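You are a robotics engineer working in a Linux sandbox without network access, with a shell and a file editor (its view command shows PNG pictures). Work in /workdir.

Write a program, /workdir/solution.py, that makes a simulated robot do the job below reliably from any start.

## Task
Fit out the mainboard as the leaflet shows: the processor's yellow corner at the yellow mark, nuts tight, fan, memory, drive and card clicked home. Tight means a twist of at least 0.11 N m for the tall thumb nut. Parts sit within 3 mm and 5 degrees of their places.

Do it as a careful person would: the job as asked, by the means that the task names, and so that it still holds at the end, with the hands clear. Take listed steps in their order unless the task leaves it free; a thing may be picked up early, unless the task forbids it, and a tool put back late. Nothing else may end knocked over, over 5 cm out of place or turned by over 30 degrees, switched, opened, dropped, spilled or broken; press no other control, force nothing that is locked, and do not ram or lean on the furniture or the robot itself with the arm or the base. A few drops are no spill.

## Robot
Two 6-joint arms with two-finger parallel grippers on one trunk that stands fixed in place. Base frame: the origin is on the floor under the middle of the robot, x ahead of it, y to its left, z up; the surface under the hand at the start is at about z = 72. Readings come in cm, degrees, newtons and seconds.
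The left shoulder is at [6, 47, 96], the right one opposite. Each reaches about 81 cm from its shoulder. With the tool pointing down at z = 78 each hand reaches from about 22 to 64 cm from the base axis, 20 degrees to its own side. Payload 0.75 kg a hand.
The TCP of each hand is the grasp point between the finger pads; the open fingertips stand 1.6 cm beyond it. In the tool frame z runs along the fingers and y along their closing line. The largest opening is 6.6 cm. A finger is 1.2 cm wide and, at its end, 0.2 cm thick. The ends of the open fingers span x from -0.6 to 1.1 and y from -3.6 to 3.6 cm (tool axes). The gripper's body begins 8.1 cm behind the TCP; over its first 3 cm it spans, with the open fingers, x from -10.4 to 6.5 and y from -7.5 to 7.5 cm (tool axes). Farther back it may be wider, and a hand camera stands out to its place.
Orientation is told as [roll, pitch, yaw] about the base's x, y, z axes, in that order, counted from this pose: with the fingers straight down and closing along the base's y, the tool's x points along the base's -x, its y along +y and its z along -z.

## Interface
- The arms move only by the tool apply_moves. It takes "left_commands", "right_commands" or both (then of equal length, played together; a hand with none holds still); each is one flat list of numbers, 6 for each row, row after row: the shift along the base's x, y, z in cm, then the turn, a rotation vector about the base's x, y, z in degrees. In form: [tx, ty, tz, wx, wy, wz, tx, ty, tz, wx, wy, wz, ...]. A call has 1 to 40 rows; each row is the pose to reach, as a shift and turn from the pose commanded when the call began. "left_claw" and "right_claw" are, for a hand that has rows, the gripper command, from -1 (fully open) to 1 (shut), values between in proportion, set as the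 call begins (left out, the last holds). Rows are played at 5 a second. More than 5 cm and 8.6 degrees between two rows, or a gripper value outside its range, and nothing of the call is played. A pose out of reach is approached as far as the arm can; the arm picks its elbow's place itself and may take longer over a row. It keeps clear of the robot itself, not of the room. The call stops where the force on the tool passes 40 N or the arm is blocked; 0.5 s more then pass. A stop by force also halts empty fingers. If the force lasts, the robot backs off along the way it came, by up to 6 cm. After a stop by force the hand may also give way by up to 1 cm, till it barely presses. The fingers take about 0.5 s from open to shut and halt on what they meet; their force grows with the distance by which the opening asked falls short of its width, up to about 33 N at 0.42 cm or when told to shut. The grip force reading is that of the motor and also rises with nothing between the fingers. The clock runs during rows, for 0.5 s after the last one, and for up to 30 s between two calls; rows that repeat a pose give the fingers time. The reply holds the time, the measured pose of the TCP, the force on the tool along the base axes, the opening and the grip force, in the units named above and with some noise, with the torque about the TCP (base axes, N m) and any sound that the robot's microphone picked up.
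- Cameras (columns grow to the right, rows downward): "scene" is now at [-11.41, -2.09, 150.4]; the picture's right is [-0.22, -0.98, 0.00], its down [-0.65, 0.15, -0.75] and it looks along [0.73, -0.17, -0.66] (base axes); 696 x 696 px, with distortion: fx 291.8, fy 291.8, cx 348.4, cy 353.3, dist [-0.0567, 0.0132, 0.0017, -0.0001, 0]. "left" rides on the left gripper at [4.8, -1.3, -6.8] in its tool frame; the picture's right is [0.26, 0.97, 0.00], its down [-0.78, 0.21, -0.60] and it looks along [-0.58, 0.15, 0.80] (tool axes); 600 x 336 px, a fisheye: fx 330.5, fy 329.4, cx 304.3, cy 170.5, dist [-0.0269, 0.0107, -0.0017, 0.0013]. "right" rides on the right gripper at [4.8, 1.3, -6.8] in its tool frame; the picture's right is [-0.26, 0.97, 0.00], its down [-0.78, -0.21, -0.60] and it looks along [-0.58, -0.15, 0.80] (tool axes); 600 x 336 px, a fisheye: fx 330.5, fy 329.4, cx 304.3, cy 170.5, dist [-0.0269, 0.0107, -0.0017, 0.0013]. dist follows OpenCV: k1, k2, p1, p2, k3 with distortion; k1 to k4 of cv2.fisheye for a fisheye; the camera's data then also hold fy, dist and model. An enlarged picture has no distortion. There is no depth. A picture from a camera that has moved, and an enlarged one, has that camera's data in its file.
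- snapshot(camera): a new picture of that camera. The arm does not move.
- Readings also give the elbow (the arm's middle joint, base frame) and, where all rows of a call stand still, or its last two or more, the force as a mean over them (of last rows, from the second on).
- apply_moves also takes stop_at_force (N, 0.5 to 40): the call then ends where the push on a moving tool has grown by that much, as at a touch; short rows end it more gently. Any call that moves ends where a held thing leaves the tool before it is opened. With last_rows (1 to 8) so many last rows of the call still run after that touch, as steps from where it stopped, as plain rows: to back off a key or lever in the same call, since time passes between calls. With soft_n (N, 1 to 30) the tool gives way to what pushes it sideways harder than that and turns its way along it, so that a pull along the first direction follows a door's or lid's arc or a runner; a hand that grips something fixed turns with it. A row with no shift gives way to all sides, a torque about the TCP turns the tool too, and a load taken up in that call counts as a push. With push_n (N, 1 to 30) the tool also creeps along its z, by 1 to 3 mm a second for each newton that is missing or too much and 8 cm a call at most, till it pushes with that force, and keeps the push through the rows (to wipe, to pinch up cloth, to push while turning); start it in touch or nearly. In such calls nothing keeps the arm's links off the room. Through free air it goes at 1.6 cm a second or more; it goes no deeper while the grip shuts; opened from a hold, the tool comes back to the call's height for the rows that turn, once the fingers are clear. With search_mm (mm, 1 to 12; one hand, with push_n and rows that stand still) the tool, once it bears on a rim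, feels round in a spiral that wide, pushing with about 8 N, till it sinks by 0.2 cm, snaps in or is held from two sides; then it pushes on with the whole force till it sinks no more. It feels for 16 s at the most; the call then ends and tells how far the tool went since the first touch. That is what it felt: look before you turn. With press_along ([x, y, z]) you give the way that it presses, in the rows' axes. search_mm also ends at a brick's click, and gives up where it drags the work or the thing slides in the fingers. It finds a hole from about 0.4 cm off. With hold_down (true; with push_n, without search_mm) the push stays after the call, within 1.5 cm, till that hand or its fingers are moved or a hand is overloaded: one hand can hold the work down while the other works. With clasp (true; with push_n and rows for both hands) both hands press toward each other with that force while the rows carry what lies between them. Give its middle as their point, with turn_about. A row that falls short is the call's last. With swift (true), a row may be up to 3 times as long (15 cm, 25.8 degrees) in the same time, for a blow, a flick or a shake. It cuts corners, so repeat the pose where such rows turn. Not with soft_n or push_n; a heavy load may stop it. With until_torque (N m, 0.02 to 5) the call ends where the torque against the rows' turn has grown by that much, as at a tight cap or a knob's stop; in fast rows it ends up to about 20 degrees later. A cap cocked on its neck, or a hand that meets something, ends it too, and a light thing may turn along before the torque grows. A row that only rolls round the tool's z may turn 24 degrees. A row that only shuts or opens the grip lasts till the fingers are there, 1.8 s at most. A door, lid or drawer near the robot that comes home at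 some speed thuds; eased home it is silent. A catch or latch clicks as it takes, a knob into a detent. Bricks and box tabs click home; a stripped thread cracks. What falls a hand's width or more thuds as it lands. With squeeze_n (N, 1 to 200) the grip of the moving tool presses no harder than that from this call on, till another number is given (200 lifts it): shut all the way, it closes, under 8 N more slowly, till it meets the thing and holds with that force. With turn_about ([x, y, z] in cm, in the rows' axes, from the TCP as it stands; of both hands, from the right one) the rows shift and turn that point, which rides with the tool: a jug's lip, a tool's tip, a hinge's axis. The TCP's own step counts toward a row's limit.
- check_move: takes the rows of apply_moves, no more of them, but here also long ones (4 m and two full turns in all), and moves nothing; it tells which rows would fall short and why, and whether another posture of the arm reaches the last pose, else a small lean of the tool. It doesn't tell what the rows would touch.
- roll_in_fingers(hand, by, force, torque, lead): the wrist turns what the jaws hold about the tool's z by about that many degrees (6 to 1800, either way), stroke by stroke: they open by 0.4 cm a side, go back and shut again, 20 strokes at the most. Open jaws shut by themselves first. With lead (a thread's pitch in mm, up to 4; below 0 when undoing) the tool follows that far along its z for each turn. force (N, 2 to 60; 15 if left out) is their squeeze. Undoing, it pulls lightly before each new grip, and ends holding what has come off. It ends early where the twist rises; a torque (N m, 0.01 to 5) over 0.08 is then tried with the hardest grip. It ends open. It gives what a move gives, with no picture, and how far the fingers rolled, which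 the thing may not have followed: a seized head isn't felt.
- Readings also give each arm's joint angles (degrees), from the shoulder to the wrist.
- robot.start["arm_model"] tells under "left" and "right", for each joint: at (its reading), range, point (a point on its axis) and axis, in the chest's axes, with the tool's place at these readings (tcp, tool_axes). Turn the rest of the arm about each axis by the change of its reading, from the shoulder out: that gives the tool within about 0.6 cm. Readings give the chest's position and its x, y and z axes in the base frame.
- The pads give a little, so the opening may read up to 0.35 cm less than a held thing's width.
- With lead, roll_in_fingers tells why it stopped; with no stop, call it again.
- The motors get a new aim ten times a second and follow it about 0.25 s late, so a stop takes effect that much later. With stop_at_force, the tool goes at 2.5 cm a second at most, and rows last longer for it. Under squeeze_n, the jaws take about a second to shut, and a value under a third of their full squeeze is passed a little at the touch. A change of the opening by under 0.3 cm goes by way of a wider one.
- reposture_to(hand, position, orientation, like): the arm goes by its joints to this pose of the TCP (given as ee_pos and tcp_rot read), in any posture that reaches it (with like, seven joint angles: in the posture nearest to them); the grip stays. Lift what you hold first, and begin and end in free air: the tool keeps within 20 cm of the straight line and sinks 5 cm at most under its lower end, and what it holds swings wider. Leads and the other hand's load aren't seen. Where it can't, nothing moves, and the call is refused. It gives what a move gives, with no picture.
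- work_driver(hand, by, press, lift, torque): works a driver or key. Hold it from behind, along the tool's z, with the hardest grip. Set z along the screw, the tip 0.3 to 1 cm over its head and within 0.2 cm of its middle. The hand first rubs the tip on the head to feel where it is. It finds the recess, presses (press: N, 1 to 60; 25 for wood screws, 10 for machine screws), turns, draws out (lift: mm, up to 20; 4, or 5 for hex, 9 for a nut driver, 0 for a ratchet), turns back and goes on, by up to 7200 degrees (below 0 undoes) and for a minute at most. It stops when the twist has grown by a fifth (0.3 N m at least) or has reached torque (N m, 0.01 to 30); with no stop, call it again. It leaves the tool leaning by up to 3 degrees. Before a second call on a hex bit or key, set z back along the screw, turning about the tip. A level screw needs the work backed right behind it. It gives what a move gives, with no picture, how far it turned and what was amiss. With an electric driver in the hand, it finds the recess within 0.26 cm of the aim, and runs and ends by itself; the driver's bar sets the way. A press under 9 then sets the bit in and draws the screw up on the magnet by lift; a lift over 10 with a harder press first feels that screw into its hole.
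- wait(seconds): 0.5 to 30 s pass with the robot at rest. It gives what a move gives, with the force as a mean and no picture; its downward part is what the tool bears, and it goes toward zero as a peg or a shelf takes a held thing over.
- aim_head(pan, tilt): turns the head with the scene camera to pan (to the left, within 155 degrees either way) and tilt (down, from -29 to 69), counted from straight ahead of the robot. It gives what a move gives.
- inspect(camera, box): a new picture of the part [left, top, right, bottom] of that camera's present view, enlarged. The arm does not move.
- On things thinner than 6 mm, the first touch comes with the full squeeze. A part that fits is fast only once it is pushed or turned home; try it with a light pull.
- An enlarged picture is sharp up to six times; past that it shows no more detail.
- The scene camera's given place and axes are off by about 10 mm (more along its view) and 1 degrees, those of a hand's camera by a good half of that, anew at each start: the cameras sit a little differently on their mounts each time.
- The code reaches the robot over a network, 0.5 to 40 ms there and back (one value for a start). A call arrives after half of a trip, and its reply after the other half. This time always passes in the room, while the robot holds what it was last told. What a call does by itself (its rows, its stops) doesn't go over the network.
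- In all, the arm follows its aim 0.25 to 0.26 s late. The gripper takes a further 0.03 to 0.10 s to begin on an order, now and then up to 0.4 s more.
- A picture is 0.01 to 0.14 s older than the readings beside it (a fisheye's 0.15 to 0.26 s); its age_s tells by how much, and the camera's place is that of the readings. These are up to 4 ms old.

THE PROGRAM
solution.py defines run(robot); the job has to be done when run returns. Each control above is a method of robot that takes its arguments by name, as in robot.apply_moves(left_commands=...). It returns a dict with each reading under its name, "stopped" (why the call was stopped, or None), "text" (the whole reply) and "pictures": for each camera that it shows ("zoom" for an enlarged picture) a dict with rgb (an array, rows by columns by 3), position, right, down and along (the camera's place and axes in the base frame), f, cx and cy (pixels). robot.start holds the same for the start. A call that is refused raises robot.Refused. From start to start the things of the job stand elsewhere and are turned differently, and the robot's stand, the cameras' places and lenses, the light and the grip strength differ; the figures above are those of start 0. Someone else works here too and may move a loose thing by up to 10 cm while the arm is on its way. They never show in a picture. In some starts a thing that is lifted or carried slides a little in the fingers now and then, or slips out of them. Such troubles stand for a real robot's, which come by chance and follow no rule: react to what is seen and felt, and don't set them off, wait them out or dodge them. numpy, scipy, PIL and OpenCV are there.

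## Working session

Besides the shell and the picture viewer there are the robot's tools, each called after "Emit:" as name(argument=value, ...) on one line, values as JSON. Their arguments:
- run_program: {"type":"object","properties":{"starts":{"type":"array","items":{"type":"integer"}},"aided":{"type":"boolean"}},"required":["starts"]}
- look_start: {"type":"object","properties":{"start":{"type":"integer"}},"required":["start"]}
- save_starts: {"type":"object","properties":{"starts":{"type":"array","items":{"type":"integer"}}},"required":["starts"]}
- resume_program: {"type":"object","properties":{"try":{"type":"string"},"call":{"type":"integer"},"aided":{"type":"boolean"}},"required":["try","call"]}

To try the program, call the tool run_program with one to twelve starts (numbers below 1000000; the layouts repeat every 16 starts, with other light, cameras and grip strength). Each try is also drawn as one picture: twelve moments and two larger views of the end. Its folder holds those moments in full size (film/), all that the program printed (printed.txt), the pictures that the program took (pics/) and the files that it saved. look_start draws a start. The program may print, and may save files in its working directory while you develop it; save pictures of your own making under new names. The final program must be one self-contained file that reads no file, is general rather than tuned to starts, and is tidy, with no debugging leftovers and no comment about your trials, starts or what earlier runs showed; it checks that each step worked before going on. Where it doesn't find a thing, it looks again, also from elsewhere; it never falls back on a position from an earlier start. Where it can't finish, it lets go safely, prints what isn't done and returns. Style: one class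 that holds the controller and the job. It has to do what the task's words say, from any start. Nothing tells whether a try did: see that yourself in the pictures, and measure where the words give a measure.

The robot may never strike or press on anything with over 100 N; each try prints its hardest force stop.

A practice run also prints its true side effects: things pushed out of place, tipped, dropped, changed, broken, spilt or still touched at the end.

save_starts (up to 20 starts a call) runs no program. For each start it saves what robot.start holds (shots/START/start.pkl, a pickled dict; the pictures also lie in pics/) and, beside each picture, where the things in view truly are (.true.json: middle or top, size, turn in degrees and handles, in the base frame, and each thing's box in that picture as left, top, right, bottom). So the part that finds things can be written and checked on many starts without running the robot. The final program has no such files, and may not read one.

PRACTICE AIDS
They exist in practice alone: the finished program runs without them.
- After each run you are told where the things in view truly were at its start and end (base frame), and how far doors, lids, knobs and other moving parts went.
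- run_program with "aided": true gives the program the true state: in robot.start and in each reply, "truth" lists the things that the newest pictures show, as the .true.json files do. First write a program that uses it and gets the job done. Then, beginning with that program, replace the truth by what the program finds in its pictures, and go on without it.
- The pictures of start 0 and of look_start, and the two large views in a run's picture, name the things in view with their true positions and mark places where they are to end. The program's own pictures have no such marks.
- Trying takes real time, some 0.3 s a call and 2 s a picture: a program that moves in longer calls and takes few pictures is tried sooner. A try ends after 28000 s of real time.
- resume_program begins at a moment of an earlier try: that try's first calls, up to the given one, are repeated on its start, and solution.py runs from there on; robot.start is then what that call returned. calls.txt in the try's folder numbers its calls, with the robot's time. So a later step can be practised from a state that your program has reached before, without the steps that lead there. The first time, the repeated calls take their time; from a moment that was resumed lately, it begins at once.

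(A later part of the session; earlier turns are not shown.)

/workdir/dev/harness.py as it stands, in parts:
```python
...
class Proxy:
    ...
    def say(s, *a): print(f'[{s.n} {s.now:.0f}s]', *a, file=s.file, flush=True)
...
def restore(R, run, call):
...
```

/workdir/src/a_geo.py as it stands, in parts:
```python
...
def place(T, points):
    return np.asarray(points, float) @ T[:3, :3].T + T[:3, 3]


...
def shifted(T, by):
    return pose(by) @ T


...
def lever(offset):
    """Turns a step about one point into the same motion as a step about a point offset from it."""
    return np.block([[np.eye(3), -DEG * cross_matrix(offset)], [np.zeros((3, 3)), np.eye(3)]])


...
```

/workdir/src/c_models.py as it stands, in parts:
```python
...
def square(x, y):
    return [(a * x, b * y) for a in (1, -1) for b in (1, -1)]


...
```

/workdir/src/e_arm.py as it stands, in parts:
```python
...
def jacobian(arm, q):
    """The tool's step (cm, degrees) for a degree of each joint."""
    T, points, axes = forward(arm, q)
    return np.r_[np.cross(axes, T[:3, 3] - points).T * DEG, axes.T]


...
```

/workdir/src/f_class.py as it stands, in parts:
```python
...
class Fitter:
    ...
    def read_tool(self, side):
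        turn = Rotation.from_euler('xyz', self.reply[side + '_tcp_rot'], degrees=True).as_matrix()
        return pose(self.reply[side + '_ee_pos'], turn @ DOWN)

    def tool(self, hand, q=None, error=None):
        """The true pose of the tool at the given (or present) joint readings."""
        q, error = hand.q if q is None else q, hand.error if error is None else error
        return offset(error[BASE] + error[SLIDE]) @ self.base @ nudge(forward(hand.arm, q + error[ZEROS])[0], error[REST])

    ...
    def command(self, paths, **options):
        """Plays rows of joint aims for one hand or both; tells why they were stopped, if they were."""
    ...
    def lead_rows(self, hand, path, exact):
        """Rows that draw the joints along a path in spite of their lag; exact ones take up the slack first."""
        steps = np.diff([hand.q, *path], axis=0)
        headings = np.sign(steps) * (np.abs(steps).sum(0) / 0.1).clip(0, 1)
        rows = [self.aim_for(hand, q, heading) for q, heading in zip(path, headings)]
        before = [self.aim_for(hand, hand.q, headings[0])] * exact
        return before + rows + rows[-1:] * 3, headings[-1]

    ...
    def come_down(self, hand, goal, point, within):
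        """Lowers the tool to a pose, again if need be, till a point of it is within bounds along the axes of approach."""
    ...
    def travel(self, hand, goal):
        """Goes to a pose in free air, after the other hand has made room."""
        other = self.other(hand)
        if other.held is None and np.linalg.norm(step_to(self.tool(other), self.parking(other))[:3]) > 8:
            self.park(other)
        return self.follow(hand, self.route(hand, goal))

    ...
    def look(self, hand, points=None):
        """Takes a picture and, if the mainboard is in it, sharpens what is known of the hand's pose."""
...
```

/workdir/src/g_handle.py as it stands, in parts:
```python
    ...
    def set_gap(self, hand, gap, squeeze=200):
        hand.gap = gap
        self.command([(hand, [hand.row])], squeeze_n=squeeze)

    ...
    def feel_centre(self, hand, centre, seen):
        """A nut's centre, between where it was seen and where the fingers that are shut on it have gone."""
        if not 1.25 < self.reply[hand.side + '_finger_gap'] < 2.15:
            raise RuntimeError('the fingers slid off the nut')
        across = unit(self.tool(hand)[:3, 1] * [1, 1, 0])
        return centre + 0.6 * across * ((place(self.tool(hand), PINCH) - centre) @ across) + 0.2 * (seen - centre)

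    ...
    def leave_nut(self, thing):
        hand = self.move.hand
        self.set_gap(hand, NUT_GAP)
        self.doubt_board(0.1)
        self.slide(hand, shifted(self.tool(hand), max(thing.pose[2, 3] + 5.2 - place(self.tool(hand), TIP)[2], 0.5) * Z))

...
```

```bash
cd /workdir; cp -r src src_bak_0720; cat > dev/x1.py <<'E'
def swivel(self, hand, centre, angle, level, step=24, **options):
    free, held = ([0, 2, 3, 4], 4) if level else ([3, 4], 2)
    q, path = hand.q.copy(), []
    for q[5] in np.linspace(q[5], angle, int(abs(angle - q[5]) / (7 if level else step)) + 2):
        for _ in range(2):
            T, steps = self.tool(hand, q), jacobian(hand.arm, q)
            slopes = np.r_[(lever(T[:3, :3] @ PINCH) @ steps)[:3], [0.03 * np.cross(T[:3, 1], Z) @ steps[3:]]][:held, free]
            miss = np.r_[centre - place(T, PINCH), -0.03 * T[2, 1] / DEG][:held]
            q[free] += slopes.T @ np.linalg.solve(slopes @ slopes.T + 2e-4 * np.eye(held), miss)
        path.append(q.copy())
    moving = np.isin(np.arange(6), [*free, 5])
    rows = [np.where(moving, row, hand.row) for row in self.lead_rows(hand, path, False)[0]]
    return self.command([(hand, rows[:1] * 2 * (hand.gap > 0) + rows[hand.gap == 0:-3])], swift=True, **options)

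def experiment(self, thing, plan):
    thing.pose = shifted(thing.pose, -SCREW_TRAVEL * Z)
    stance = self.stance(thing, 3.1, 161)
    hand = stance.hand
    self.move.hand, hand.gap, hand.grasp = hand, NUT_GAP, Record(gap=NUT_GAP)
    centre = seen = place(stance.pose, PINCH)
    self.travel(hand, shifted(stance.pose, 2.5 * Z))
    self.look(hand, centre + [(x, y, -3) for x, y in square(5, 5)])
    self.come_down(hand, stance.pose, PINCH, (.2, .2, .25))
    middle, total = hand.q[5], 0
    for half, torque in plan:
        half *= hand.arm.sense
        hand.gap = NUT_GAP
        swivel(self, hand, centre, middle - half, False)
        astray = centre - place(self.tool(hand), PINCH)
        if np.linalg.norm(astray) > 0.35:
            self.come_down(hand, shifted(self.tool(hand), astray), PINCH, (.2, .2, .25))
        self.set_gap(hand, 0)
        centre = self.feel_centre(hand, centre, seen)
        q0 = hand.q[5]; t0 = -self.read_tool(hand.side)[:3, 2] @ self.reply[hand.side + '_wrist_torque']
        stop = swivel(self, hand, centre, middle + half, False, until_torque=torque)
        total += abs(hand.q[5] - q0)
        twist = (-self.read_tool(hand.side)[:3, 2] @ self.reply[hand.side + '_wrist_torque'])
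        self.say('stroke', torque, round(hand.q[5] - q0), round(total), bool(stop), 'twist', round(t0, 3), round(twist, 3), 'astray', astray, place(self.tool(hand), PINCH) - centre, centre - seen, self.reply[hand.side + '_finger_gap'], self.reply[hand.side + '_grip_force'], self.nut_truth(thing))
        centre = self.feel_centre(hand, centre, seen)
    self.leave_nut(thing)
E
cat > solution.py <<'E'
exec(open('/workdir/dev/harness.py').read())
exec(open('/workdir/dev/x1.py').read())
def run(robot):
    R=Proxy(robot); f=restore(R,'043_start47',84); R.watch=True
    try: experiment(f, f.move.thing, [(150,.03),(150,.05),(150,.05)]+[(150,.07)]*9+[(150,.1),(150,.13),(60,.16),(60,.2)])
    except Exception: R.say(traceback.format_exc())
    pickle.dump(R.log,open('log.pkl','wb'))
E
```

```text
(no output)
```

Emit:
resume_program(try="043_start47", call=84, aided=true)

```text
start 47: the program ran to its end; ended at 305 s after 74 calls; force stops 1, the hardest at 40 N; side effects: mb nut2 is still touched; picture: runs/044_start47/film.png
truly, at the start (base frame, cm): processor middle [42.0, 16.0, 74.4], turned -90.0 degrees; finned heatsink middle [38.5, 39.2, 74.0], turned 24.0 degrees; tall thumb nut middle [29.7, 16.6, 72.8], turned -7.0 degrees; tall thumb nut middle [34.5, 21.2, 75.1], turned -90.0 degrees; tall thumb nut middle [37.1, 25.6, 75.1], turned 23.0 degrees; tall thumb nut middle [37.4, 29.1, 75.1], turned -177.0 degrees; white heatsink fan middle [50.5, 16.0, 73.9], turned -90.0 degrees; red memory stick middle [34.9, -26.5, 75.0], turned 180.0 degrees; red memory stick middle [39.9, -26.5, 75.0], turned 180.0 degrees; plug-in drive middle [37.5, -38.0, 75.0], turned -90.0 degrees; graphics card middle [48.8, -27.0, 76.7], turned -90.0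 degrees; test mainboard middle [45.3, -3.0, 75.6], turned -90.0 degrees; blue kit board middle [43.5, -3.0, 73.2], turned -90.0 degrees; mainboard leaflet middle [69.0, 9.1, 85.7], turned -92.0 degrees; dropper cap middle [74.3, 48.8, 78.9], turned 0.0 degrees
truly, at the end (base frame, cm): finned heatsink middle [47.9, -1.4, 77.5], turned 91.0 degrees; tall thumb nut middle [29.7, 16.6, 72.8], turned -7.0 degrees; tall thumb nut middle [34.5, 21.2, 75.1], turned -90.0 degrees; tall thumb nut middle [50.8, 2.5, 78.4], turned 110.0 degrees; tall thumb nut middle [37.4, 29.1, 75.1], turned -177.0 degrees; white heatsink fan middle [50.5, 16.0, 73.9], turned -90.0 degrees; red memory stick middle [34.9, -26.5, 75.0], turned 180.0 degrees; red memory stick middle [39.9, -26.5, 75.0], turned 180.0 degrees; plug-in drive middle [37.5, -38.0, 75.0], turned -90.0 degrees; graphics card middle [48.8, -27.0, 76.7], turned -90.0 degrees; test mainboard middle [45.3, -2.8, 75.6], turned -89.0 degrees; blue kit board middle [43.5, -3.0, 73.2], turned -90.0 degrees; mainboard leaflet middle [69.0, 9.1, 85.7], turned -92.0 degrees; laptop battery middle [33.0, -64.0, 72.8], turned -89.0 degrees; solid state drive middle [42.0, -60.0, 72.7], turned -92.0 degrees; blue parts tray middle [37.5, -71.0, 72.9], turned -90.0 degrees
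```

```bash
cd /workdir; grep -v "    follow\|learn" runs/044_start47/log.txt | cut -c1-260
```

```text
[84 172s] stance 161 left [120  18 204] 5.6 [44. 58. 49.  6. 56.  5.]
[91 186s] stroke 0.03 -300 300 False twist 0.0 0.027 astray [ 0.22 -0.04  0.03] [-0.15  0.29 -0.08] [-0.07 -0.03  0.  ] 1.49 33.1 ([50.9, 2.5, 78.9], -24.0)
[95 194s] apply_moves ['stopped in row 3 (left hand): the torque grew by the amount asked; the commanded pose is now the measured one']
[96 194s] took over [0.  0.  0.  0.  0.  0.8]
[97 194s] stroke 0.05 -18 318 True twist 0.049 0.046 astray [ 0.19  0.35 -0.24] [0.   0.03 0.09] [-0.08  0.09  0.  ] 1.55 32.8 ([50.8, 2.5, 78.8], -38.0)
[100 198s] apply_moves ['stopped in row 3 (left hand): the torque grew by the amount asked; the commanded pose is now the measured one']
[101 198s] took over [-0.08 -0.    0.01  0.3   0.01  0.6 ]
[102 198s] stroke 0.05 -15 333 True twist -0.067 0.081 astray [ 0.02  0.02 -0.09] [-0.01  0.05  0.11] [-0.06  0.05  0.  ] 1.55 33.0 ([50.8, 2.5, 78.8], -57.0)
[106 206s] stroke 0.07 -300 632 False twist 0.052 0.037 astray [ 0.09 -0.04 -0.15] [-0.05  0.1   0.09] [-0.05  0.03  0.  ] 1.73 33.1 ([50.7, 2.5, 78.8], 3.0)
[110 216s] stroke 0.07 -300 932 False twist -0.008 0.048 astray [ 0.26 -0.05 -0.07] [-0.12  0.12  0.  ] [-0.06  0.04  0.  ] 1.73 32.7 ([50.7, 2.6, 78.7], 63.0)
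[113 221s] apply_moves ['stopped in row 3 (left hand): the torque grew by the amount asked; the commanded pose is now the measured one']
[114 222s] took over [-0.06  0.01 -0.01  0.21 -0.01  0.4 ]
[115 222s] stroke 0.07 -16 948 True twist -0.076 0.105 astray [ 0.09 -0.03 -0.  ] [-0.08  0.05  0.02] [-0.08  0.06  0.  ] 1.5 32.7 ([50.7, 2.6, 78.7], 52.0)
[119 230s] stroke 0.07 -300 1248 False twist -0.013 0.019 astray [ 0.16 -0.07 -0.02] [-0.1   0.17 -0.09] [-0.08  0.03  0.  ] 1.71 33.0 ([50.7, 2.6, 78.6], 93.0)
[123 239s] stroke 0.07 -300 1548 False twist -0.006 0.04 astray [ 0.12 -0.03  0.05] [-0.06  0.13 -0.15] [-0.1   0.07  0.  ] 1.72 33.0 ([50.7, 2.6, 78.6], 153.0)
[126 245s] apply_moves ['stopped in row 3 (left hand): the torque grew by the amount asked; the commanded pose is now the measured one']
[127 246s] took over [-0.01 -0.04  0.01 -0.    0.03  0.4 ]
[128 246s] stroke 0.07 -20 1568 True twist -0.086 0.01 astray [ 0.03  0.11 -0.09] [-0.1  -0.07  0.16] [-0.1   0.08  0.  ] 1.51 33.2 ([50.7, 2.6, 78.6], 141.0)
[132 254s] stroke 0.07 -300 1868 False twist -0.092 0.024 astray [ 0.17 -0.05 -0.17] [-0.13  0.25  0.27] [-0.12  0.04  0.  ] 1.68 33.3 ([50.7, 2.6, 78.5], -176.0)
[140 271s] stroke 0.07 -300 2168 False twist 0.021 0.044 astray [ 0.3  -0.21 -0.06] [0.04 0.17 0.29] [-0.12  0.12  0.  ] 1.68 33.6 ([50.7, 2.6, 78.5], -116.0)
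[148 288s] stroke 0.07 -299 2467 False twist 0.002 0.061 astray [-0.01 -0.02 -0.35] [-0.09  0.11 -0.14] [-0.13  0.13  0.  ] 1.75 32.7 ([50.7, 2.6, 78.4], -57.0)
[151 297s] apply_moves ['stopped in row 11 (left hand): the torque grew by the amount asked; the commanded pose is now the measured one']
[152 298s] took over [-0.   -0.02  0.02 -0.    0.03  0.2 ]
[153 298s] stroke 0.1 -234 2700 True twist -0.044 0.058 astray [-0.27 -0.05 -0.05] [-0.07  0.18  0.11] [-0.1   0.12  0.  ] 1.63 33.7 ([50.7, 2.6, 78.4], 110.0)
[156 305s] apply_moves ['stopped in row 7 (left hand): the force on the tool passed its limit at 40 N ']
[157 305s] took over [ 0.02 -0.03  0.12  0.01 -0.17  0.  ]
[158 305s] stroke 0.13 -103 2804 True twist -0.108 -0.012 astray [-0.03  0.04 -0.27] [-1.3  -0.22  0.18] [-0.11  0.12  0.  ] 0.01 23.2 ([50.8, 2.5, 78.4], 110.0)
[158 305s] Traceback (most recent call last):
  File "solution.py", line 5, in run
    try: experiment(f, f.move.thing, [(150,.03),(150,.05),(150,.05)]+[(150,.07)]*9+[(150,.1),(150,.13),(60,.16),(60,.2)])
         ~~~~~~~~~~^^^^^^^^^^^^^^^^^^^^^^^^^^^^^^^^^^^^^^^^^^^^^^^^^^^^^^^^^^^^^^^^^^^^^^^^^^^^^^^^^^^^^^^^^^^^^^^^^^^^^^
  File "<string>", line 39, in experiment
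  File "fitter", line 796, in feel_centre
RuntimeError: the fingers slid off the nut
```

```bash
cd /workdir; grep -v "learn" runs/043_start45/log.txt | sed -n '/^\[65 /,$p' | cut -c1-250 | head -130
```

```text
[65 134s] sight heatsink True [(0.77, 0.24), (0.77, 0.24)] 1403 [-0.02 -0.06 -0.12  0.44 -0.49  0.03]
[65 134s] sits [-0.06 -0.01 -0.03  0.23 -0.27 -0.32]
[65 134s] checkpoint nut
[65 134s] PLAN nut left 2.2 pitch -20 0 skew 0.0 True False
[66 140s]     follow 0 14 miss [0.01 0.11 0.1 ] dq [-0.07 -0.14  0.06 -0.1   0.18 -0.2 ] [ 1.  1.  1. -1. -1.  1.] lag [-1.16 -0.12  0.03  0.04  1.24  0.51  3.43]
[67 140s] sight nut False [(0.82, 0.41), (0.83, 0.41)] 233 [ 0.05 -0.04 -0.14 -0.51 -0.21 -0.03]
[68 143s]     follow 1 3 miss [-0.04  0.16  0.04] dq [-0.06 -0.08  0.12 -0.11  0.22  0.16] [ 0.6  1.   1.  -1.  -1.   1. ] lag [-1.15 -0.22  0.1  -0.09  1.25  0.5   3.03]
[69 143s] sight nut False [(0.7, 0.36), (0.7, 0.36)] 410 [-0.08 -0.    0.14  0.6   0.31 -0.11]
[70 145s]     follow 1 2 miss [ 0.08 -0.    0.05] dq [-0.13 -0.15  0.08  0.04 -0.23 -0.2 ] [ 1.  1. -1. -1. -1.  1.] lag [-1.07 -0.24  0.08  0.01  1.26  0.52  3.21]
[70 145s] at grasp [-0.07 -0.   -0.05  0.25  0.08  0.08]
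[71 146s] gap 1.48 33.2
[72 149s]     follow 1 4 miss [ 0.18 -0.17  0.14] dq [-0.   -0.02 -0.39  0.03  0.11 -0.13] [-0.1 -1.  -1.   1.   1.  -1. ] lag [-1.07 -0.11  0.07 -0.04  1.25  0.47  3.19]
[73 149s] sight nut False [(0.23, 0.03), (0.77, 0.5)] 367 [ 0.02 -0.12 -1.01 -2.43 -0.33 -0.1 ]
[74 155s]     follow 0 22 miss [-0.03 -0.07 -0.31] dq [-0.04  0.33 -0.02  0.39 -0.24 -0.43] [ 1.  1.  1.  1. -1. -1.] lag [-1.29 -0.11 -0.18  0.1   1.22  0.47  2.95]
[75 155s] sight nut True [(0.73, 0.19), (0.73, 0.19)] 369 [-0.02  0.03 -0.    0.29  0.12  0.21]
[76 158s]     follow 1 2 miss [ 0.15 -0.    0.23] dq [-0.05 -0.05 -0.3  -0.14  0.11 -0.04] [-1.   0.9  1.   1.  -1.  -1. ] lag [-1.28  0.09 -0.08  0.03  1.22  0.49  3.  ]
[77 158s] sight nut True [(0.69, 0.17), (0.69, 0.17)] 367 [ 0.    0.01  0.01 -0.05 -0.09  0.08]
[78 161s]     follow 1 2 miss [ 0.02 -0.07  0.15] dq [ 0.07 -0.12 -0.02 -0.1  -0.06  0.21] [ 1.   1.  -1.   1.  -1.  -0.1] lag [-1.21  0.1  -0.04  0.05  1.23  0.48  2.98]
[78 161s] settled [-0.03  0.07 -0.15  0.09  0.16 -0.1 ]
[78 161s] checkpoint lined
[79 162s] apply_moves ['stopped in row 7 (left hand): the held thing left the tool; the commanded pose is now the measured one']
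[80 163s] took over [ 0.03 -0.02  0.01 -0.09  0.02  0.1 ]
[80 163s] MISHAP the fingers lost their hold
[81 164s] took over [-0.02 -0.02 -0.   -0.    0.1   0.  ]
[83 166s] took over [ 0.   -0.02 -0.01 -0.    0.01  0.  ]
[87 170s] check nut 0.5
[87 170s] check nut 0.5
[87 170s] check nut 0.5
[87 170s] check fan 0.02
[87 170s] check stick 0.33
[87 170s] check stick 0.34
[87 170s] check drive 0.4
[87 170s] check card 0.31
[87 170s] search nut [-3.   0.   1.2] 1 0.36
[87 170s] found [7.45 5.5  3.21] [-0.13 -0.15  1.65]
[87 170s] search fan [-3.  29.   1.2] 1 0.34
[87 170s] found [ 7.25 23.72  1.21] [ 0.07 -0.18  0.42]
[87 170s] PLAN nut left 2.2 pitch -20 0 skew 0.0 True False
[88 181s]     follow 0 15 miss [-0.17 -0.03 -0.07] dq [ 0.23  0.07  0.14 -0.09  0.15  0.24] [ 1.  1. -1. -1. -1.  1.] lag [-1.27  0.01  0.01 -0.04  1.22  0.49  2.83]
[89 181s] sight nut False [(0.85, 0.49), (0.85, 0.49)] 234 [ 0.02  0.03 -0.16 -0.48 -0.18 -0.03]
[90 183s]     follow 1 3 miss [-0.19  0.03  0.01] dq [ 0.06 -0.18  0.33  0.08 -0.01 -0.14] [-1.  1.  1. -1. -1.  1.] lag [-1.15 -0.2  -0.04 -0.03  1.24  0.44  2.79]
[91 183s] sight nut False [(0.77, 0.46), (0.78, 0.47)] 408 [ 0.01 -0.09  0.2   0.52  0.14 -0.29]
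[92 186s]     follow 1 2 miss [ 0.16 -0.03  0.11] dq [-0.02 -0.05 -0.22 -0.1   0.1   0.05] [ 1.  1. -1. -1. -1.  1.] lag [-1.13 -0.11  0.   -0.07  1.24  0.39  2.78]
[92 186s] at grasp [-0.16  0.03 -0.11  0.    0.23 -0.01]
[93 187s] gap 1.5 33.3
[94 189s]     follow 1 4 miss [ 0.04 -0.05  0.36] dq [ 0.   -0.71  0.22  0.06 -0.03 -0.11] [-0.2 -1.  -1.   1.   1.  -1. ] lag [-0.79 -0.18 -0.02 -0.06  0.95  0.42  2.81]
[95 189s] sight nut False [(0.7, 0.35), (0.7, 0.35)] 376 [-0.08  0.04  0.03  0.07  1.15 -0.35]
[96 196s]     follow 0 25 miss [ 0.41 -0.33  1.25] dq [-0.   -0.89 -0.3   0.05 -0.51  0.03] [ 1.  1.  1.  1. -1. -1.] lag [-0.31 -0.03 -0.06  0.24  1.03  0.43  2.41]
[97 196s] sight nut True [(0.54, 0.16), (0.63, 0.21)] 364 [-0.4   0.3   0.07  4.88  6.75 -0.25]
[98 199s]     follow 1 4 miss [ 0.48 -0.53  2.39] dq [ 0.11 -1.91 -0.33 -0.   -0.22  0.3 ] [-0.1 -1.   1.   1.  -1.  -1. ] lag [ 0.51  0.13 -0.06  0.35  0.69  0.44  2.15]
[99 202s]     follow 1 4 miss [ 0.5  -0.54  2.38] dq [ 0.1  -1.86 -0.4  -0.   -0.21  0.3 ] [-1.   1.   1.  -0.1  1.  -1. ] lag [ 0.89  0.21 -0.06  0.39  0.87  0.45  2.06]
[100 204s]     follow 1 4 miss [ 0.56 -0.6   2.38] dq [ 0.12 -1.53 -1.11 -0.1   0.4   0.4 ] [-1.   1.   1.  -0.1  1.  -1. ] lag [ 1.03  0.33 -0.06  0.35  0.93  0.46  2.06]
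[101 206s]     follow 1 4 miss [ 0.69 -0.71  2.32] dq [ 0.04 -1.38 -1.08  0.41 -0.26 -0.4 ] [-1.  1.  1.  1. -1. -1.] lag [ 1.16  0.44 -0.06  0.37  0.99  0.46  2.  ]
[102 206s] sight nut True [(0.36, 0.05), (0.48, 0.1)] 330 [-0.43  0.45 -0.22 13.43 14.87  0.91]
[103 209s] apply_moves ["left hand out of reach, approached as far as the arm can: row 6 (row 6: the arm can't take that pose from this posture; short by 0.3 cm and 1.0 degrees)"]
[104 210s] took over [ 0.05 -0.04  0.01 -1.3  -0.08  1.8 ]
[104 210s] MISHAP out of reach
[105 210s] took over [ 0.02  0.01 -0.02 -0.3  -0.01  0.1 ]
[106 213s]     follow 1 4 miss [-0.45  0.34 -2.48] dq [-0.01  2.03  0.34  0.52 -0.05 -0.65] [-0.2 -1.  -1.  -1.   1.   1. ] lag [ 0.85  0.39 -0.15  0.38  1.12  0.49  2.  ]
[107 214s] took over [ 0.   -0.02 -0.01 -0.    0.01  0.  ]
[108 216s]     follow 0 3 miss [ 0.17 -0.26  0.96] dq [ 0.03 -0.71 -0.32 -0.02  0.27 -0.07] [ 1.  1.  1.  1. -1. -1.] lag [ 1.11  0.5  -0.15  0.28  1.2   0.5   1.99]
[109 216s] sight nut False [(0.6, 0.15), (0.71, 0.17)] 355 [-0.68  0.61  0.37  2.57  1.56 -0.16]
[110 218s]     follow 1 4 miss [ 0.35 -0.52  1.14] dq [-0.02 -0.46 -0.72  2.49  0.65 -2.45] [-1.  1. -1.  1.  1. -1.] lag [ 1.12  0.52 -0.23  0.26  1.2   0.49  1.96]
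[111 220s]     follow 1 2 miss [ 0.22 -0.39  0.79] dq [ 0.01 -0.33 -0.59 -0.31  0.45  0.55] [ 0.2  1.   1.  -1.  -1.   1. ] lag [ 1.24  0.8  -0.06  0.02  1.23  0.51  1.66]
[112 222s]     follow 1 2 miss [ 0.17 -0.34  0.78] dq [-0.   -0.41 -0.49 -1.21  0.45  1.25] [-0.1  1.   1.   1.  -1.  -1. ] lag [ 1.26  0.83  0.03 -0.01  1.24  0.51  1.61]
[113 224s]     follow 1 2 miss [ 0.11 -0.28  0.78] dq [ 0.05 -0.56 -0.25 -1.01  0.26  0.95] [ 0.  1.  1.  1. -1. -1.] lag [ 1.32  0.86  0.16 -0.05  1.25  0.52  1.57]
[114 224s] sight nut False [(0.34, 0.03), (0.4, 0.04)] 278 [-0.87  0.99  0.55  5.89  4.85 -0.14]
[115 227s]     follow 1 3 miss [ 0.14 -0.13  0.73] dq [-0.15 -0.52  0.13 -0.4   0.83  0.55] [-1.  1.  1.  1.  1. -1.] lag [ 1.47  0.76  0.35 -0.35  1.28  0.51  1.07]
[116 229s]     follow 1 1 miss [ 0.23 -0.2   0.71] dq [ 0.02 -0.37 -0.15  1.1   0.52 -0.75] [ 1.  1. -1.  1. -1. -1.] lag [ 1.51  0.77  0.17 -0.42  1.29  0.5   0.94]
[117 230s]     follow 1 1 miss [ 0.21 -0.19  0.71] dq [-0.21 -0.34 -0.18 -1.29  0.82  1.35] [-0.2  1.   1.  -1.  -1.   1. ] lag [ 1.53  0.78  0.27 -0.48  1.29  0.5   0.86]
[118 232s]     follow 1 1 miss [ 0.23 -0.19  0.7 ] dq [-0.   -0.35 -0.12  1.11  0.63 -0.85] [ 1.  1.  1.  1. -1. -1.] lag [ 1.55  0.78  0.13 -0.54  1.29  0.51  0.75]
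[118 232s] settled [-0.26  0.23 -0.67  0.9   0.74 -0.12]
[118 232s] checkpoint lined
[119 235s] MISHAP the fingers lost their hold
[120 235s] took over [-0.03  0.02 -0.02 -0.1   0.08  0.2 ]
[122 239s]     follow 1 4 miss [-1.09  0.43 -2.79] dq [ 0.35  1.78  1.04  0.27 -0.3  -0.25] [-0.2 -1.   1.  -1.  -1.   1. ] lag [ 1.27  0.59  0.08 -0.49  1.47  0.49  0.82]
[123 239s] took over [ 0.   -0.05 -0.03 -0.    0.03  0.  ]
[127 247s] check nut 0.38
[127 247s] check nut 0.52
[127 247s] check nut 0.52
[127 247s] check fan 0.35
[127 247s] check stick 0.34
[127 247s] check stick 0.36
[127 247s] check drive 0.4
[127 247s] check card 0.32
[127 247s] search nut [-3.   0.   1.2] 1 0.0
[127 247s] search nut [-3.   0.   1.2] 1 0.0
[127 247s] search nut [-3.   0.   1.2] 8 0.0
[127 247s] search nut [-3.  29.   1.2] 1 0.0
[127 247s] search nut [-3.  29.   1.2] 1 0.0
[127 247s] search nut [-3.  29.   1.2] 8 0.0
[127 247s] search nut [ -3.  -29.    1.2] 1 0.0
[127 247s] search nut [ -3.  -29.    1.2] 1 0.0
[127 247s] search nut [ -3.  -29.    1.2] 8 0.0
[128 247s] search nut [5.98 4.94 1.2 ] 1 0.0
[128 247s] search nut [5.98 4.94 1.2 ] 1 0.0
[128 247s] search nut [5.98 4.94 1.2 ] 8 0.0
[129 311s]     follow 0 16 miss [-0.3   0.33 -3.05] dq [-0.04  3.08  0.49  0.02 -0.37  0.02] [ 1.  1. -1. -1. -1.  1.] lag [ 0.63  0.48  0.08 -0.41  1.36  0.51  0.69]
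[130 311s] search nut [5.98 4.94 1.2 ] 1 0.12
[130 311s] search nut [5.98 4.94 1.2 ] 1 0.14
[130 311s] search nut [5.98 4.94 1.2 ] 8 0.17
[131 343s]     follow 0 5 miss [-0.38  0.37 -2.37] dq [ 0.07  1.84  1.5   0.14 -0.68 -0.11] [ 1.  1. -1.  1.  1. -1.] lag [ 0.23  0.16  0.05 -0.26  1.3   0.57  0.57]
[132 343s] search nut [-9.   0.   1.2] 1 0.0
[132 343s] search nut [-9.   0.   1.2] 1 0.0
[132 343s] search nut [-9.   0.   1.2] 8 0.0
[133 370s]     follow 0 9 miss [-0.2   0.11 -0.6 ] dq [ 0.02  0.64  0.52 -0.03 -0.25  0.1 ] [-1.  -1.   1.   0.9 -1.   1. ] lag [-0.13 -0.13  0.05 -0.11  1.43  0.53  0.46]
[134 370s] search nut [-9.  29.   1.2] 1 0.0
[134 370s] search nut [-9.  29.   1.2] 1 0.0
[134 370s] search nut [-9.  29.   1.2] 8 0.0
[136 400s]     follow 0 9 miss [-0.09  0.05  0.04] dq [ 0.26 -0.01 -0.06 -0.16  0.2   0.1 ] [ 1.  1. -1. -1. -1.  1.] lag [-0.92 -0.05 -0.01  0.03  1.18  0.3   4.15]
[137 400s] search nut [ -9.  -29.    1.2] 1 0.0
[137 400s] search nut [ -9.  -29.    1.2] 1 0.0
[137 400s] search nut [ -9.  -29.    1.2] 8 0.0
[137 400s] Traceback (most recent call last):
  File "fitter", line 922, in install
  File "fitter", line 915, in advance
  File "fitter", line 738, in put
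  File "fitter", line 666, in bear_down
  File "fitter", line 679, in press
RuntimeError: the fingers lost their hold

During handling of the above exception, another exception occurred:

Traceback (most recent call last):
  File "fitter", line 966, in run
  File "fitter", line 949, in fit_out
  File "fitter", line 930, in install
  File "fitter", line 901, in recover
  File "fitter", line 447, in survey
  File "fitter", line 427, in find
```

```bash
cd /workdir; grep -v "learn" runs/043_start32/log.txt | sed -n '/^\[20 /,/^\[108 /p' | cut -c1-230; sed -n '/def relax/,/def let_go/p' src/g_handle.py
```

```text
[20 48s] checkpoint processor
[20 48s] PLAN processor right 4.6 pitch 25 0 skew 0.0 True False
[22 61s]     follow 0 23 miss [-0.14  0.01  0.1 ] dq [-0.03 -0.11  0.05  0.38  0.33 -0.32] [ 1.  1.  1.  1. -1. -1.] lag [-1.12  0.12 -0.2  -0.19  1.16  0.29  4.16]
[23 61s] sight processor False [(0.89, 0.29), (0.9, 0.29)] 385 [-0.05 -0.02  0.19  0.56 -0.82  0.29]
[24 63s]     follow 1 3 miss [ 0.11 -0.04  0.05] dq [-0.03 -0.1   0.13 -0.16 -0.25 -0.25] [ 0.4  1.   1.   1.  -1.  -1. ] lag [-1.04  0.04 -0.09  0.    1.17  0.28  4.19]
[25 63s] sight processor False [(0.9, 0.28), (0.9, 0.28)] 644 [ 0.01 -0.13 -0.23 -1.3  -0.36  0.03]
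[26 66s]     follow 1 2 miss [-0.04 -0.   -0.08] dq [ 0.07 -0.05  0.27 -0.08 -0.31  0.11] [ 1.  1. -1. -1.  1.  1.] lag [-1.02 -0.09 -0.05  0.15  1.17  0.36  4.16]
[26 66s] at grasp [0.05 0.   0.08 0.04 0.08 0.1 ]
[27 67s] gap 3.63 32.9
[28 69s]     follow 1 4 miss [-0.05 -0.01 -0.18] dq [-0.01  0.22 -0.1   0.1   0.09 -0.02] [-0. -1. -1. -1.  1.  1.] lag [-1.12 -0.06 -0.08  0.12  1.26  0.34  4.19]
[29 69s] sight processor False [(0.88, 0.27), (0.88, 0.27)] 598 [-0.    0.05  0.03 -0.17  1.83 -0.21]
[30 73s]     follow 0 9 miss [-0.03  0.    0.  ] dq [-0.03 -0.01  0.06  0.18  0.03  0.04] [ 1.  1.  1.  1. -1. -1.] lag [-1.14 -0.08 -0.13  0.11  1.26  0.34  4.07]
[31 73s] sight processor True [(0.9, 0.23), (0.89, 0.23)] 596 [-0.01 -0.   -0.01  0.35  0.37  0.01]
[32 76s]     follow 1 2 miss [ 0.09 -0.02  0.09] dq [-0.1  -0.01 -0.14  0.09  0.12 -0.01] [ 1.  1. -1. -1. -1. -1.] lag [-1.15 -0.02 -0.17  0.04  1.26  0.32  3.91]
[33 76s] sight processor True [(0.89, 0.22), (0.89, 0.22)] 596 [ 0.   -0.   -0.01 -0.28 -0.15  0.05]
[34 78s]     follow 1 1 miss [0.1  0.01 0.23] dq [-0.05 -0.19 -0.08  0.06  0.08 -0.17] [-0.6  1.  -1.   1.  -1.  -1. ] lag [-1.1  -0.   -0.19  0.01  1.28  0.32  3.85]
[35 80s]     follow 1 1 miss [-0.08 -0.13 -0.27] dq [-0.03  0.23  0.02 -0.26  0.06  0.43] [ 0.5  1.   0.8 -0.6 -0.8  1. ] lag [-1.16 -0.   -0.19  0.01  1.27  0.32  3.82]
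[36 82s]     follow 1 2 miss [ 0.11 -0.01  0.1 ] dq [-0.03 -0.19  0.21  0.08 -0.41 -0.37] [ 0.5 -1.   0.6 -0.7  1.   0.7] lag [-1.02  0.03 -0.22  0.17  1.21  0.32  4.33]
[37 84s]     follow 1 2 miss [-0.04 -0.04 -0.01] dq [-0.01  0.09 -0.22 -0.24  0.41  0.03] [ 0.1  1.  -1.   1.  -1.  -1. ] lag [-1.05  0.09 -0.13  0.06  1.2   0.31  4.24]
[37 84s] settled [ 0.05  0.04  0.01  0.18 -0.18 -0.27]
[37 84s] checkpoint lined
[38 86s] down 1 [-0.04  0.02 -0.16 -0.31 -0.14  0.46] [6.2, 1.0, 8.2]
[40 87s] sight processor True [(0.94, 0.29), (0.94, 0.29)] 596 [-0.    0.    0.01  0.32 -0.06 -0.04]
[40 87s] sits [ 0.02  0.02  0.18  0.79  0.3  -0.69]
[41 99s] apply_moves ['the right tool went since the first touch: [-0.4, 0.84, 0.03]']
[42 99s] took over [-0.07  0.02  0.05  0.31  0.06 -0.4 ]
[44 100s] sight processor True [(0.9, 0.24), (0.9, 0.24)] 595 [ 0.   -0.01  0.01 -1.3  -0.16 -0.41]
[44 100s] sits [-0.26  1.04  0.25  0.24 -1.13 -0.87]
[44 100s] sits [-0.26  1.04  0.25  0.24 -1.13 -0.87]
[44 100s] MISHAP the processor doesn't go home
[45 102s] took over [-0.18 -0.05  0.01  0.22  0.06 -0.2 ]
[46 103s] took over [-0.01 -0.    0.01 -0.    0.01  0.  ]
[47 105s]     follow 1 4 miss [-0.07 -0.03 -0.05] dq [-0.01  0.11 -0.18 -0.15  0.4   0.1 ] [ 0.1 -1.  -1.  -1.   1.   1. ] lag [-1.08  0.15 -0.08 -0.06  1.22  0.3   4.28]
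[48 108s]     follow 0 5 miss [ 0.02 -0.13  0.01] dq [-0.12 -0.09  0.15 -0.03 -0.01  0.1 ] [-1.  1.  1.  1. -1. -1.] lag [-1.07  0.13 -0.08 -0.06  1.22  0.29  4.28]
[49 108s] sight processor True [(0.89, 0.23), (0.89, 0.23)] 595 [-0.   -0.   -0.   -0.44 -0.2   0.  ]
[50 111s]     follow 1 2 miss [ 0.03 -0.01 -0.03] dq [ 0.   -0.03  0.13  0.03 -0.24  0.07] [-0.1  1.   1.   1.  -1.  -1. ] lag [-1.05  0.09 -0.1   0.02  1.23  0.27  4.37]
[51 111s] sight processor True [(0.9, 0.21), (0.9, 0.2)] 594 [ 0.    0.   -0.   -0.57 -0.17  0.05]
[52 114s]     follow 1 1 miss [-0.11 -0.02 -0.14] dq [ 0.01  0.14  0.01 -0.02  0.15 -0.03] [-1.  1. -1.  1.  1. -1.] lag [-1.11  0.08 -0.08 -0.03  1.22  0.27  4.2 ]
[53 115s]     follow 1 2 miss [-0.02  0.03 -0.03] dq [-0.01  0.05  0.02  0.21 -0.02 -0.07] [ 0.  -1.   0.6 -1.   1.   1. ] lag [-1.14  0.07 -0.13 -0.02  1.23  0.27  4.08]
[54 117s]     follow 1 1 miss [-0.02  0.05  0.05] dq [ 0.   -0.09  0.15  0.28 -0.11 -0.13] [-0.   1.  -0.9  1.  -1.  -1. ] lag [-1.12  0.07 -0.2   0.01  1.23  0.27  4.07]
[54 117s] settled [ 0.02 -0.05 -0.05 -0.2   0.02  0.08]
[54 117s] checkpoint lined
[55 119s] down 1 [-0.08 -0.07 -0.2  -0.27  0.3   0.13] [-5.1, -1.9, 6.1]
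[57 120s] sight processor True [(0.94, 0.26), (0.94, 0.26)] 595 [-0.   -0.    0.01  0.38  0.16 -0.01]
[57 120s] sits [ 0.05  0.09  0.21  0.58 -0.08 -0.39]
[58 132s] apply_moves ['the right tool went since the first touch: [-0.63, 0.67, 0.0]']
[59 132s] took over [-0.04  0.02 -0.04  0.18  0.13 -0.3 ]
[61 133s] sight processor True [(0.92, 0.25), (0.92, 0.25)] 595 [ 0.   -0.   -0.01 -1.83 -0.3  -0.15]
[61 133s] sits [-0.22  1.08  0.27 -0.2  -1.73 -0.21]
[61 133s] sits [-0.22  1.08  0.27 -0.2  -1.73 -0.21]
[61 133s] MISHAP the processor doesn't go home
[62 135s] took over [ 0.07 -0.12 -0.   -0.03  0.01  0.  ]
[63 136s] took over [0. 0. 0. 0. 0. 0.]
[64 138s]     follow 1 4 miss [-0.03 -0.   -0.06] dq [-0.01  0.02  0.14  0.17 -0.15 -0.47] [ 0.1 -1.  -1.  -1.   1.   1. ] lag [-1.14  0.01 -0.24  0.05  1.24  0.28  3.97]
[65 140s]     follow 0 5 miss [-0.03 -0.03 -0.02] dq [ 0.05 -0.08  0.14 -0.19 -0.13  0.23] [-1.  1.  1.  1. -1. -1.] lag [-1.12 -0.   -0.22  0.06  1.24  0.27  4.02]
[66 140s] sight processor True [(0.9, 0.24), (0.9, 0.24)] 595 [-0.    0.   -0.01 -0.42  0.09 -0.02]
[67 143s]     follow 1 2 miss [-0.08  0.03  0.03] dq [ 0.02  0.04 -0.15 -0.06  0.38  0.26] [-1.  1. -1.  1. -1. -1.] lag [-1.16  0.03 -0.19 -0.06  1.23  0.26  3.83]
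[68 143s] sight processor True [(0.9, 0.23), (0.89, 0.23)] 595 [ 0.   -0.    0.   -0.52 -0.06  0.07]
[69 146s]     follow 1 1 miss [0.01 0.03 0.04] dq [ 0.04 -0.07  0.07  0.02 -0.14  0.1 ] [-1.  1.  1.  1. -1. -1.] lag [-1.13  0.01 -0.2  -0.02  1.24  0.25  3.92]
[69 146s] settled [-0.01 -0.03 -0.04 -0.02  0.07  0.13]
[69 146s] checkpoint lined
[70 148s] down 1 [-0.16 -0.08 -0.23 -0.19  0.28  0.17] [-6.1, -3.3, 6.0]
[72 149s] sight processor True [(0.94, 0.32), (0.94, 0.32)] 595 [-0.    0.    0.    0.38  0.16 -0.01]
[72 149s] sits [ 0.07 -0.01  0.21  0.41  0.23 -0.29]
[73 158s] apply_moves ['the right tool went since the first touch: [-0.13, 0.93, 0.02]']
[74 159s] took over [-0.05  0.03 -0.04  0.02  0.11  0.2 ]
[76 160s] sight processor True [(0.92, 0.27), (0.92, 0.26)] 595 [ 0.   -0.01 -0.   -1.06 -0.42 -0.25]
[76 160s] sits [ 0.02  1.04  0.29  0.46 -1.36 -0.45]
[76 160s] sits [ 0.02  1.04  0.29  0.46 -1.36 -0.45]
[76 160s] MISHAP the processor doesn't go home
[77 162s] took over [-0.   -0.04 -0.03 -0.    0.23  0.  ]
[78 162s] took over [-0.01 -0.01  0.    0.02  0.02  0.  ]
[79 165s]     follow 1 4 miss [-0.01 -0.05  0.  ] dq [-0.03 -0.04  0.05 -0.08  0.03  0.19] [ 0.1 -1.  -1.  -1.   1.   1. ] lag [-1.1   0.   -0.18 -0.03  1.23  0.25  3.97]
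[80 168s]     follow 0 9 miss [ 0.15 -0.19 -0.07] dq [-0.14 -0.11  0.31 -0.22 -0.3   0.06] [-1.  1.  1.  1. -1. -1.] lag [-1.12 -0.1  -0.1   0.04  1.24  0.24  3.6 ]
[81 170s] down 1 [-0.06  0.08  0.07 -0.1   0.08  0.08] [-10.4, -10.5, 5.0]
[84 174s]     follow 1 2 miss [-0.01 -0.07 -0.07] dq [-0.05  0.12 -0.15 -0.09  0.29 -0.09] [ 0.5 -1.   1.  -1.   1.   1. ] lag [-1.12  0.01 -0.08 -0.1   1.25  0.25  4.04]
[88 180s] check processor 0.32
[88 180s] check heatsink 0.36
[88 180s] check nut 0.52
[88 180s] check nut 0.48
[88 180s] check nut 0.42
[88 180s] check nut 0.46
[88 180s] check fan 0.4
[88 180s] check stick 0.34
[88 180s] check stick 0.33
[88 180s] check drive 0.35
[88 180s] check card 0.23
[88 180s] PLAN processor right 4.6 pitch 25 0 skew 0.0 True False
[89 191s]     follow 0 23 miss [ 0.02 -0.08  0.03] dq [ 0.   -0.23  0.36 -0.2  -0.22  0.29] [-1.  1.  1.  1. -1. -1.] lag [-1.   -0.21  0.04  0.03  1.27  0.24  3.98]
[90 191s] sight processor False [(0.92, 0.3), (0.92, 0.29)] 382 [-0.02 -0.05 -0.    0.18 -0.69  0.04]
[91 194s]     follow 1 3 miss [ 0.08  0.09 -0.  ] dq [-0.01  0.17 -0.27  0.14 -0.08 -0.07] [ 1.  1.  1.  1. -1. -1.] lag [-1.11 -0.02 -0.06  0.09  1.26  0.25  3.99]
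[92 194s] sight processor False [(0.9, 0.29), (0.9, 0.29)] 644 [ 0.02  0.   -0.06 -0.9  -0.55  0.12]
[93 196s]     follow 1 2 miss [ 0.08  0.05 -0.02] dq [-0.09  0.2  -0.29  0.3   0.04 -0.17] [ 1.  1. -1. -1. -1.  1.] lag [-1.18  0.12 -0.2   0.07  1.25  0.19  4.07]
[93 196s] at grasp [-0.08 -0.04  0.02 -0.24 -0.09  0.04]
[94 198s] gap 3.61 33.1
[95 200s]     follow 1 4 miss [0.13 0.06 0.16] dq [ 0.03 -0.06 -0.17 -0.24 -0.11  0.29] [ 0.1 -1.  -1.  -1.   1.   1. ] lag [-1.15  0.17 -0.11  0.11  1.22  0.17  4.05]
[96 200s] sight processor False [(0.87, 0.24), (0.87, 0.24)] 594 [ 0.   -0.05  0.03 -0.66 -1.45  0.13]
[97 204s]     follow 0 10 miss [-0.12  0.01  0.11] dq [-0.   -0.12  0.02  0.09  0.38 -0.  ] [-1.  1.  1.  1. -1. -1.] lag [-1.17  0.14 -0.12 -0.    1.23  0.17  3.66]
[98 204s] sight processor True [(0.9, 0.24), (0.9, 0.23)] 594 [-0.01 -0.   -0.03 -0.99  0.34  0.06]
[99 207s]     follow 1 2 miss [-0.01  0.01 -0.06] dq [ 0.07  0.04 -0.01 -0.16 -0.06  0.37] [-1.  1.  1.  1. -1. -1.] lag [-1.16  0.16 -0.05  0.04  1.23  0.17  3.88]
[100 207s] sight processor True [(0.9, 0.22), (0.89, 0.22)] 596 [ 0.   -0.   -0.01 -0.61 -0.36  0.07]
[101 210s]     follow 1 1 miss [-0.06  0.03 -0.14] dq [-0.    0.21 -0.08  0.16  0.09 -0.15] [-1.  1.  1.  1. -1. -1.] lag [-1.26  0.17 -0.09 -0.    1.21  0.17  3.68]
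[101 210s] settled [ 0.06 -0.03  0.14 -0.07 -0.18 -0.09]
[101 210s] checkpoint lined
[102 212s] down 1 [ 0.09 -0.02 -0.16 -0.07 -0.14 -0.29] [-1.9, -2.2, 6.6]
[104 213s] sight processor True [(0.94, 0.29), (0.94, 0.29)] 595 [-0.    0.    0.    0.25  0.19  0.01]
[104 213s] sits [0.   0.06 0.13 0.28 0.5  0.31]
[104 213s] sits [0.   0.06 0.13 0.28 0.5  0.31]
[107 218s]     follow 1 2 miss [-0.08  0.02  0.06] dq [ 0.01 -0.17  0.27  0.19 -0.06  0.  ] [-0.1 -1.  -1.  -1.   1.   1. ] lag [-1.2   0.07 -0.15  0.02  1.17  0.22  3.57]
[108 218s] sight processor True [(0.92, 0.31), (0.92, 0.32)] 635 [-0.   -0.   -0.17 -1.21 -1.59 -0.02]
    def relax(self, hand):
        self.command([(hand, np.linspace(hand.row, self.aim_for(hand, hand.q), 4)[1:])])

    def line_up(self, hand, to, height):
        """Brings the held thing right above a pose; most exactly where it has to enter a place of some height."""
        thing = hand.held
        self.travel(hand, shifted(to, (height + 2) * Z) @ inv(thing.grip))
        self.sight(hand, thing, .08, 1, 3)
        self.come_down(hand, shifted(to, (height + 0.9) * Z) @ inv(thing.grip), thing.grip[:3, 3], (.4, .4, .6))
        self.sight(hand, thing, .06, .7, 2)
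        if height:
            self.come_down(hand, shifted(to, (height + 0.25) * Z) @ inv(thing.grip), thing.grip[:3, 3], (.1, .1, .3))
        self.say('settled', step_to(shifted(to, (height + .25) * Z), self.pose_of(thing)))  #DEV

    def let_go(self, hand):
```

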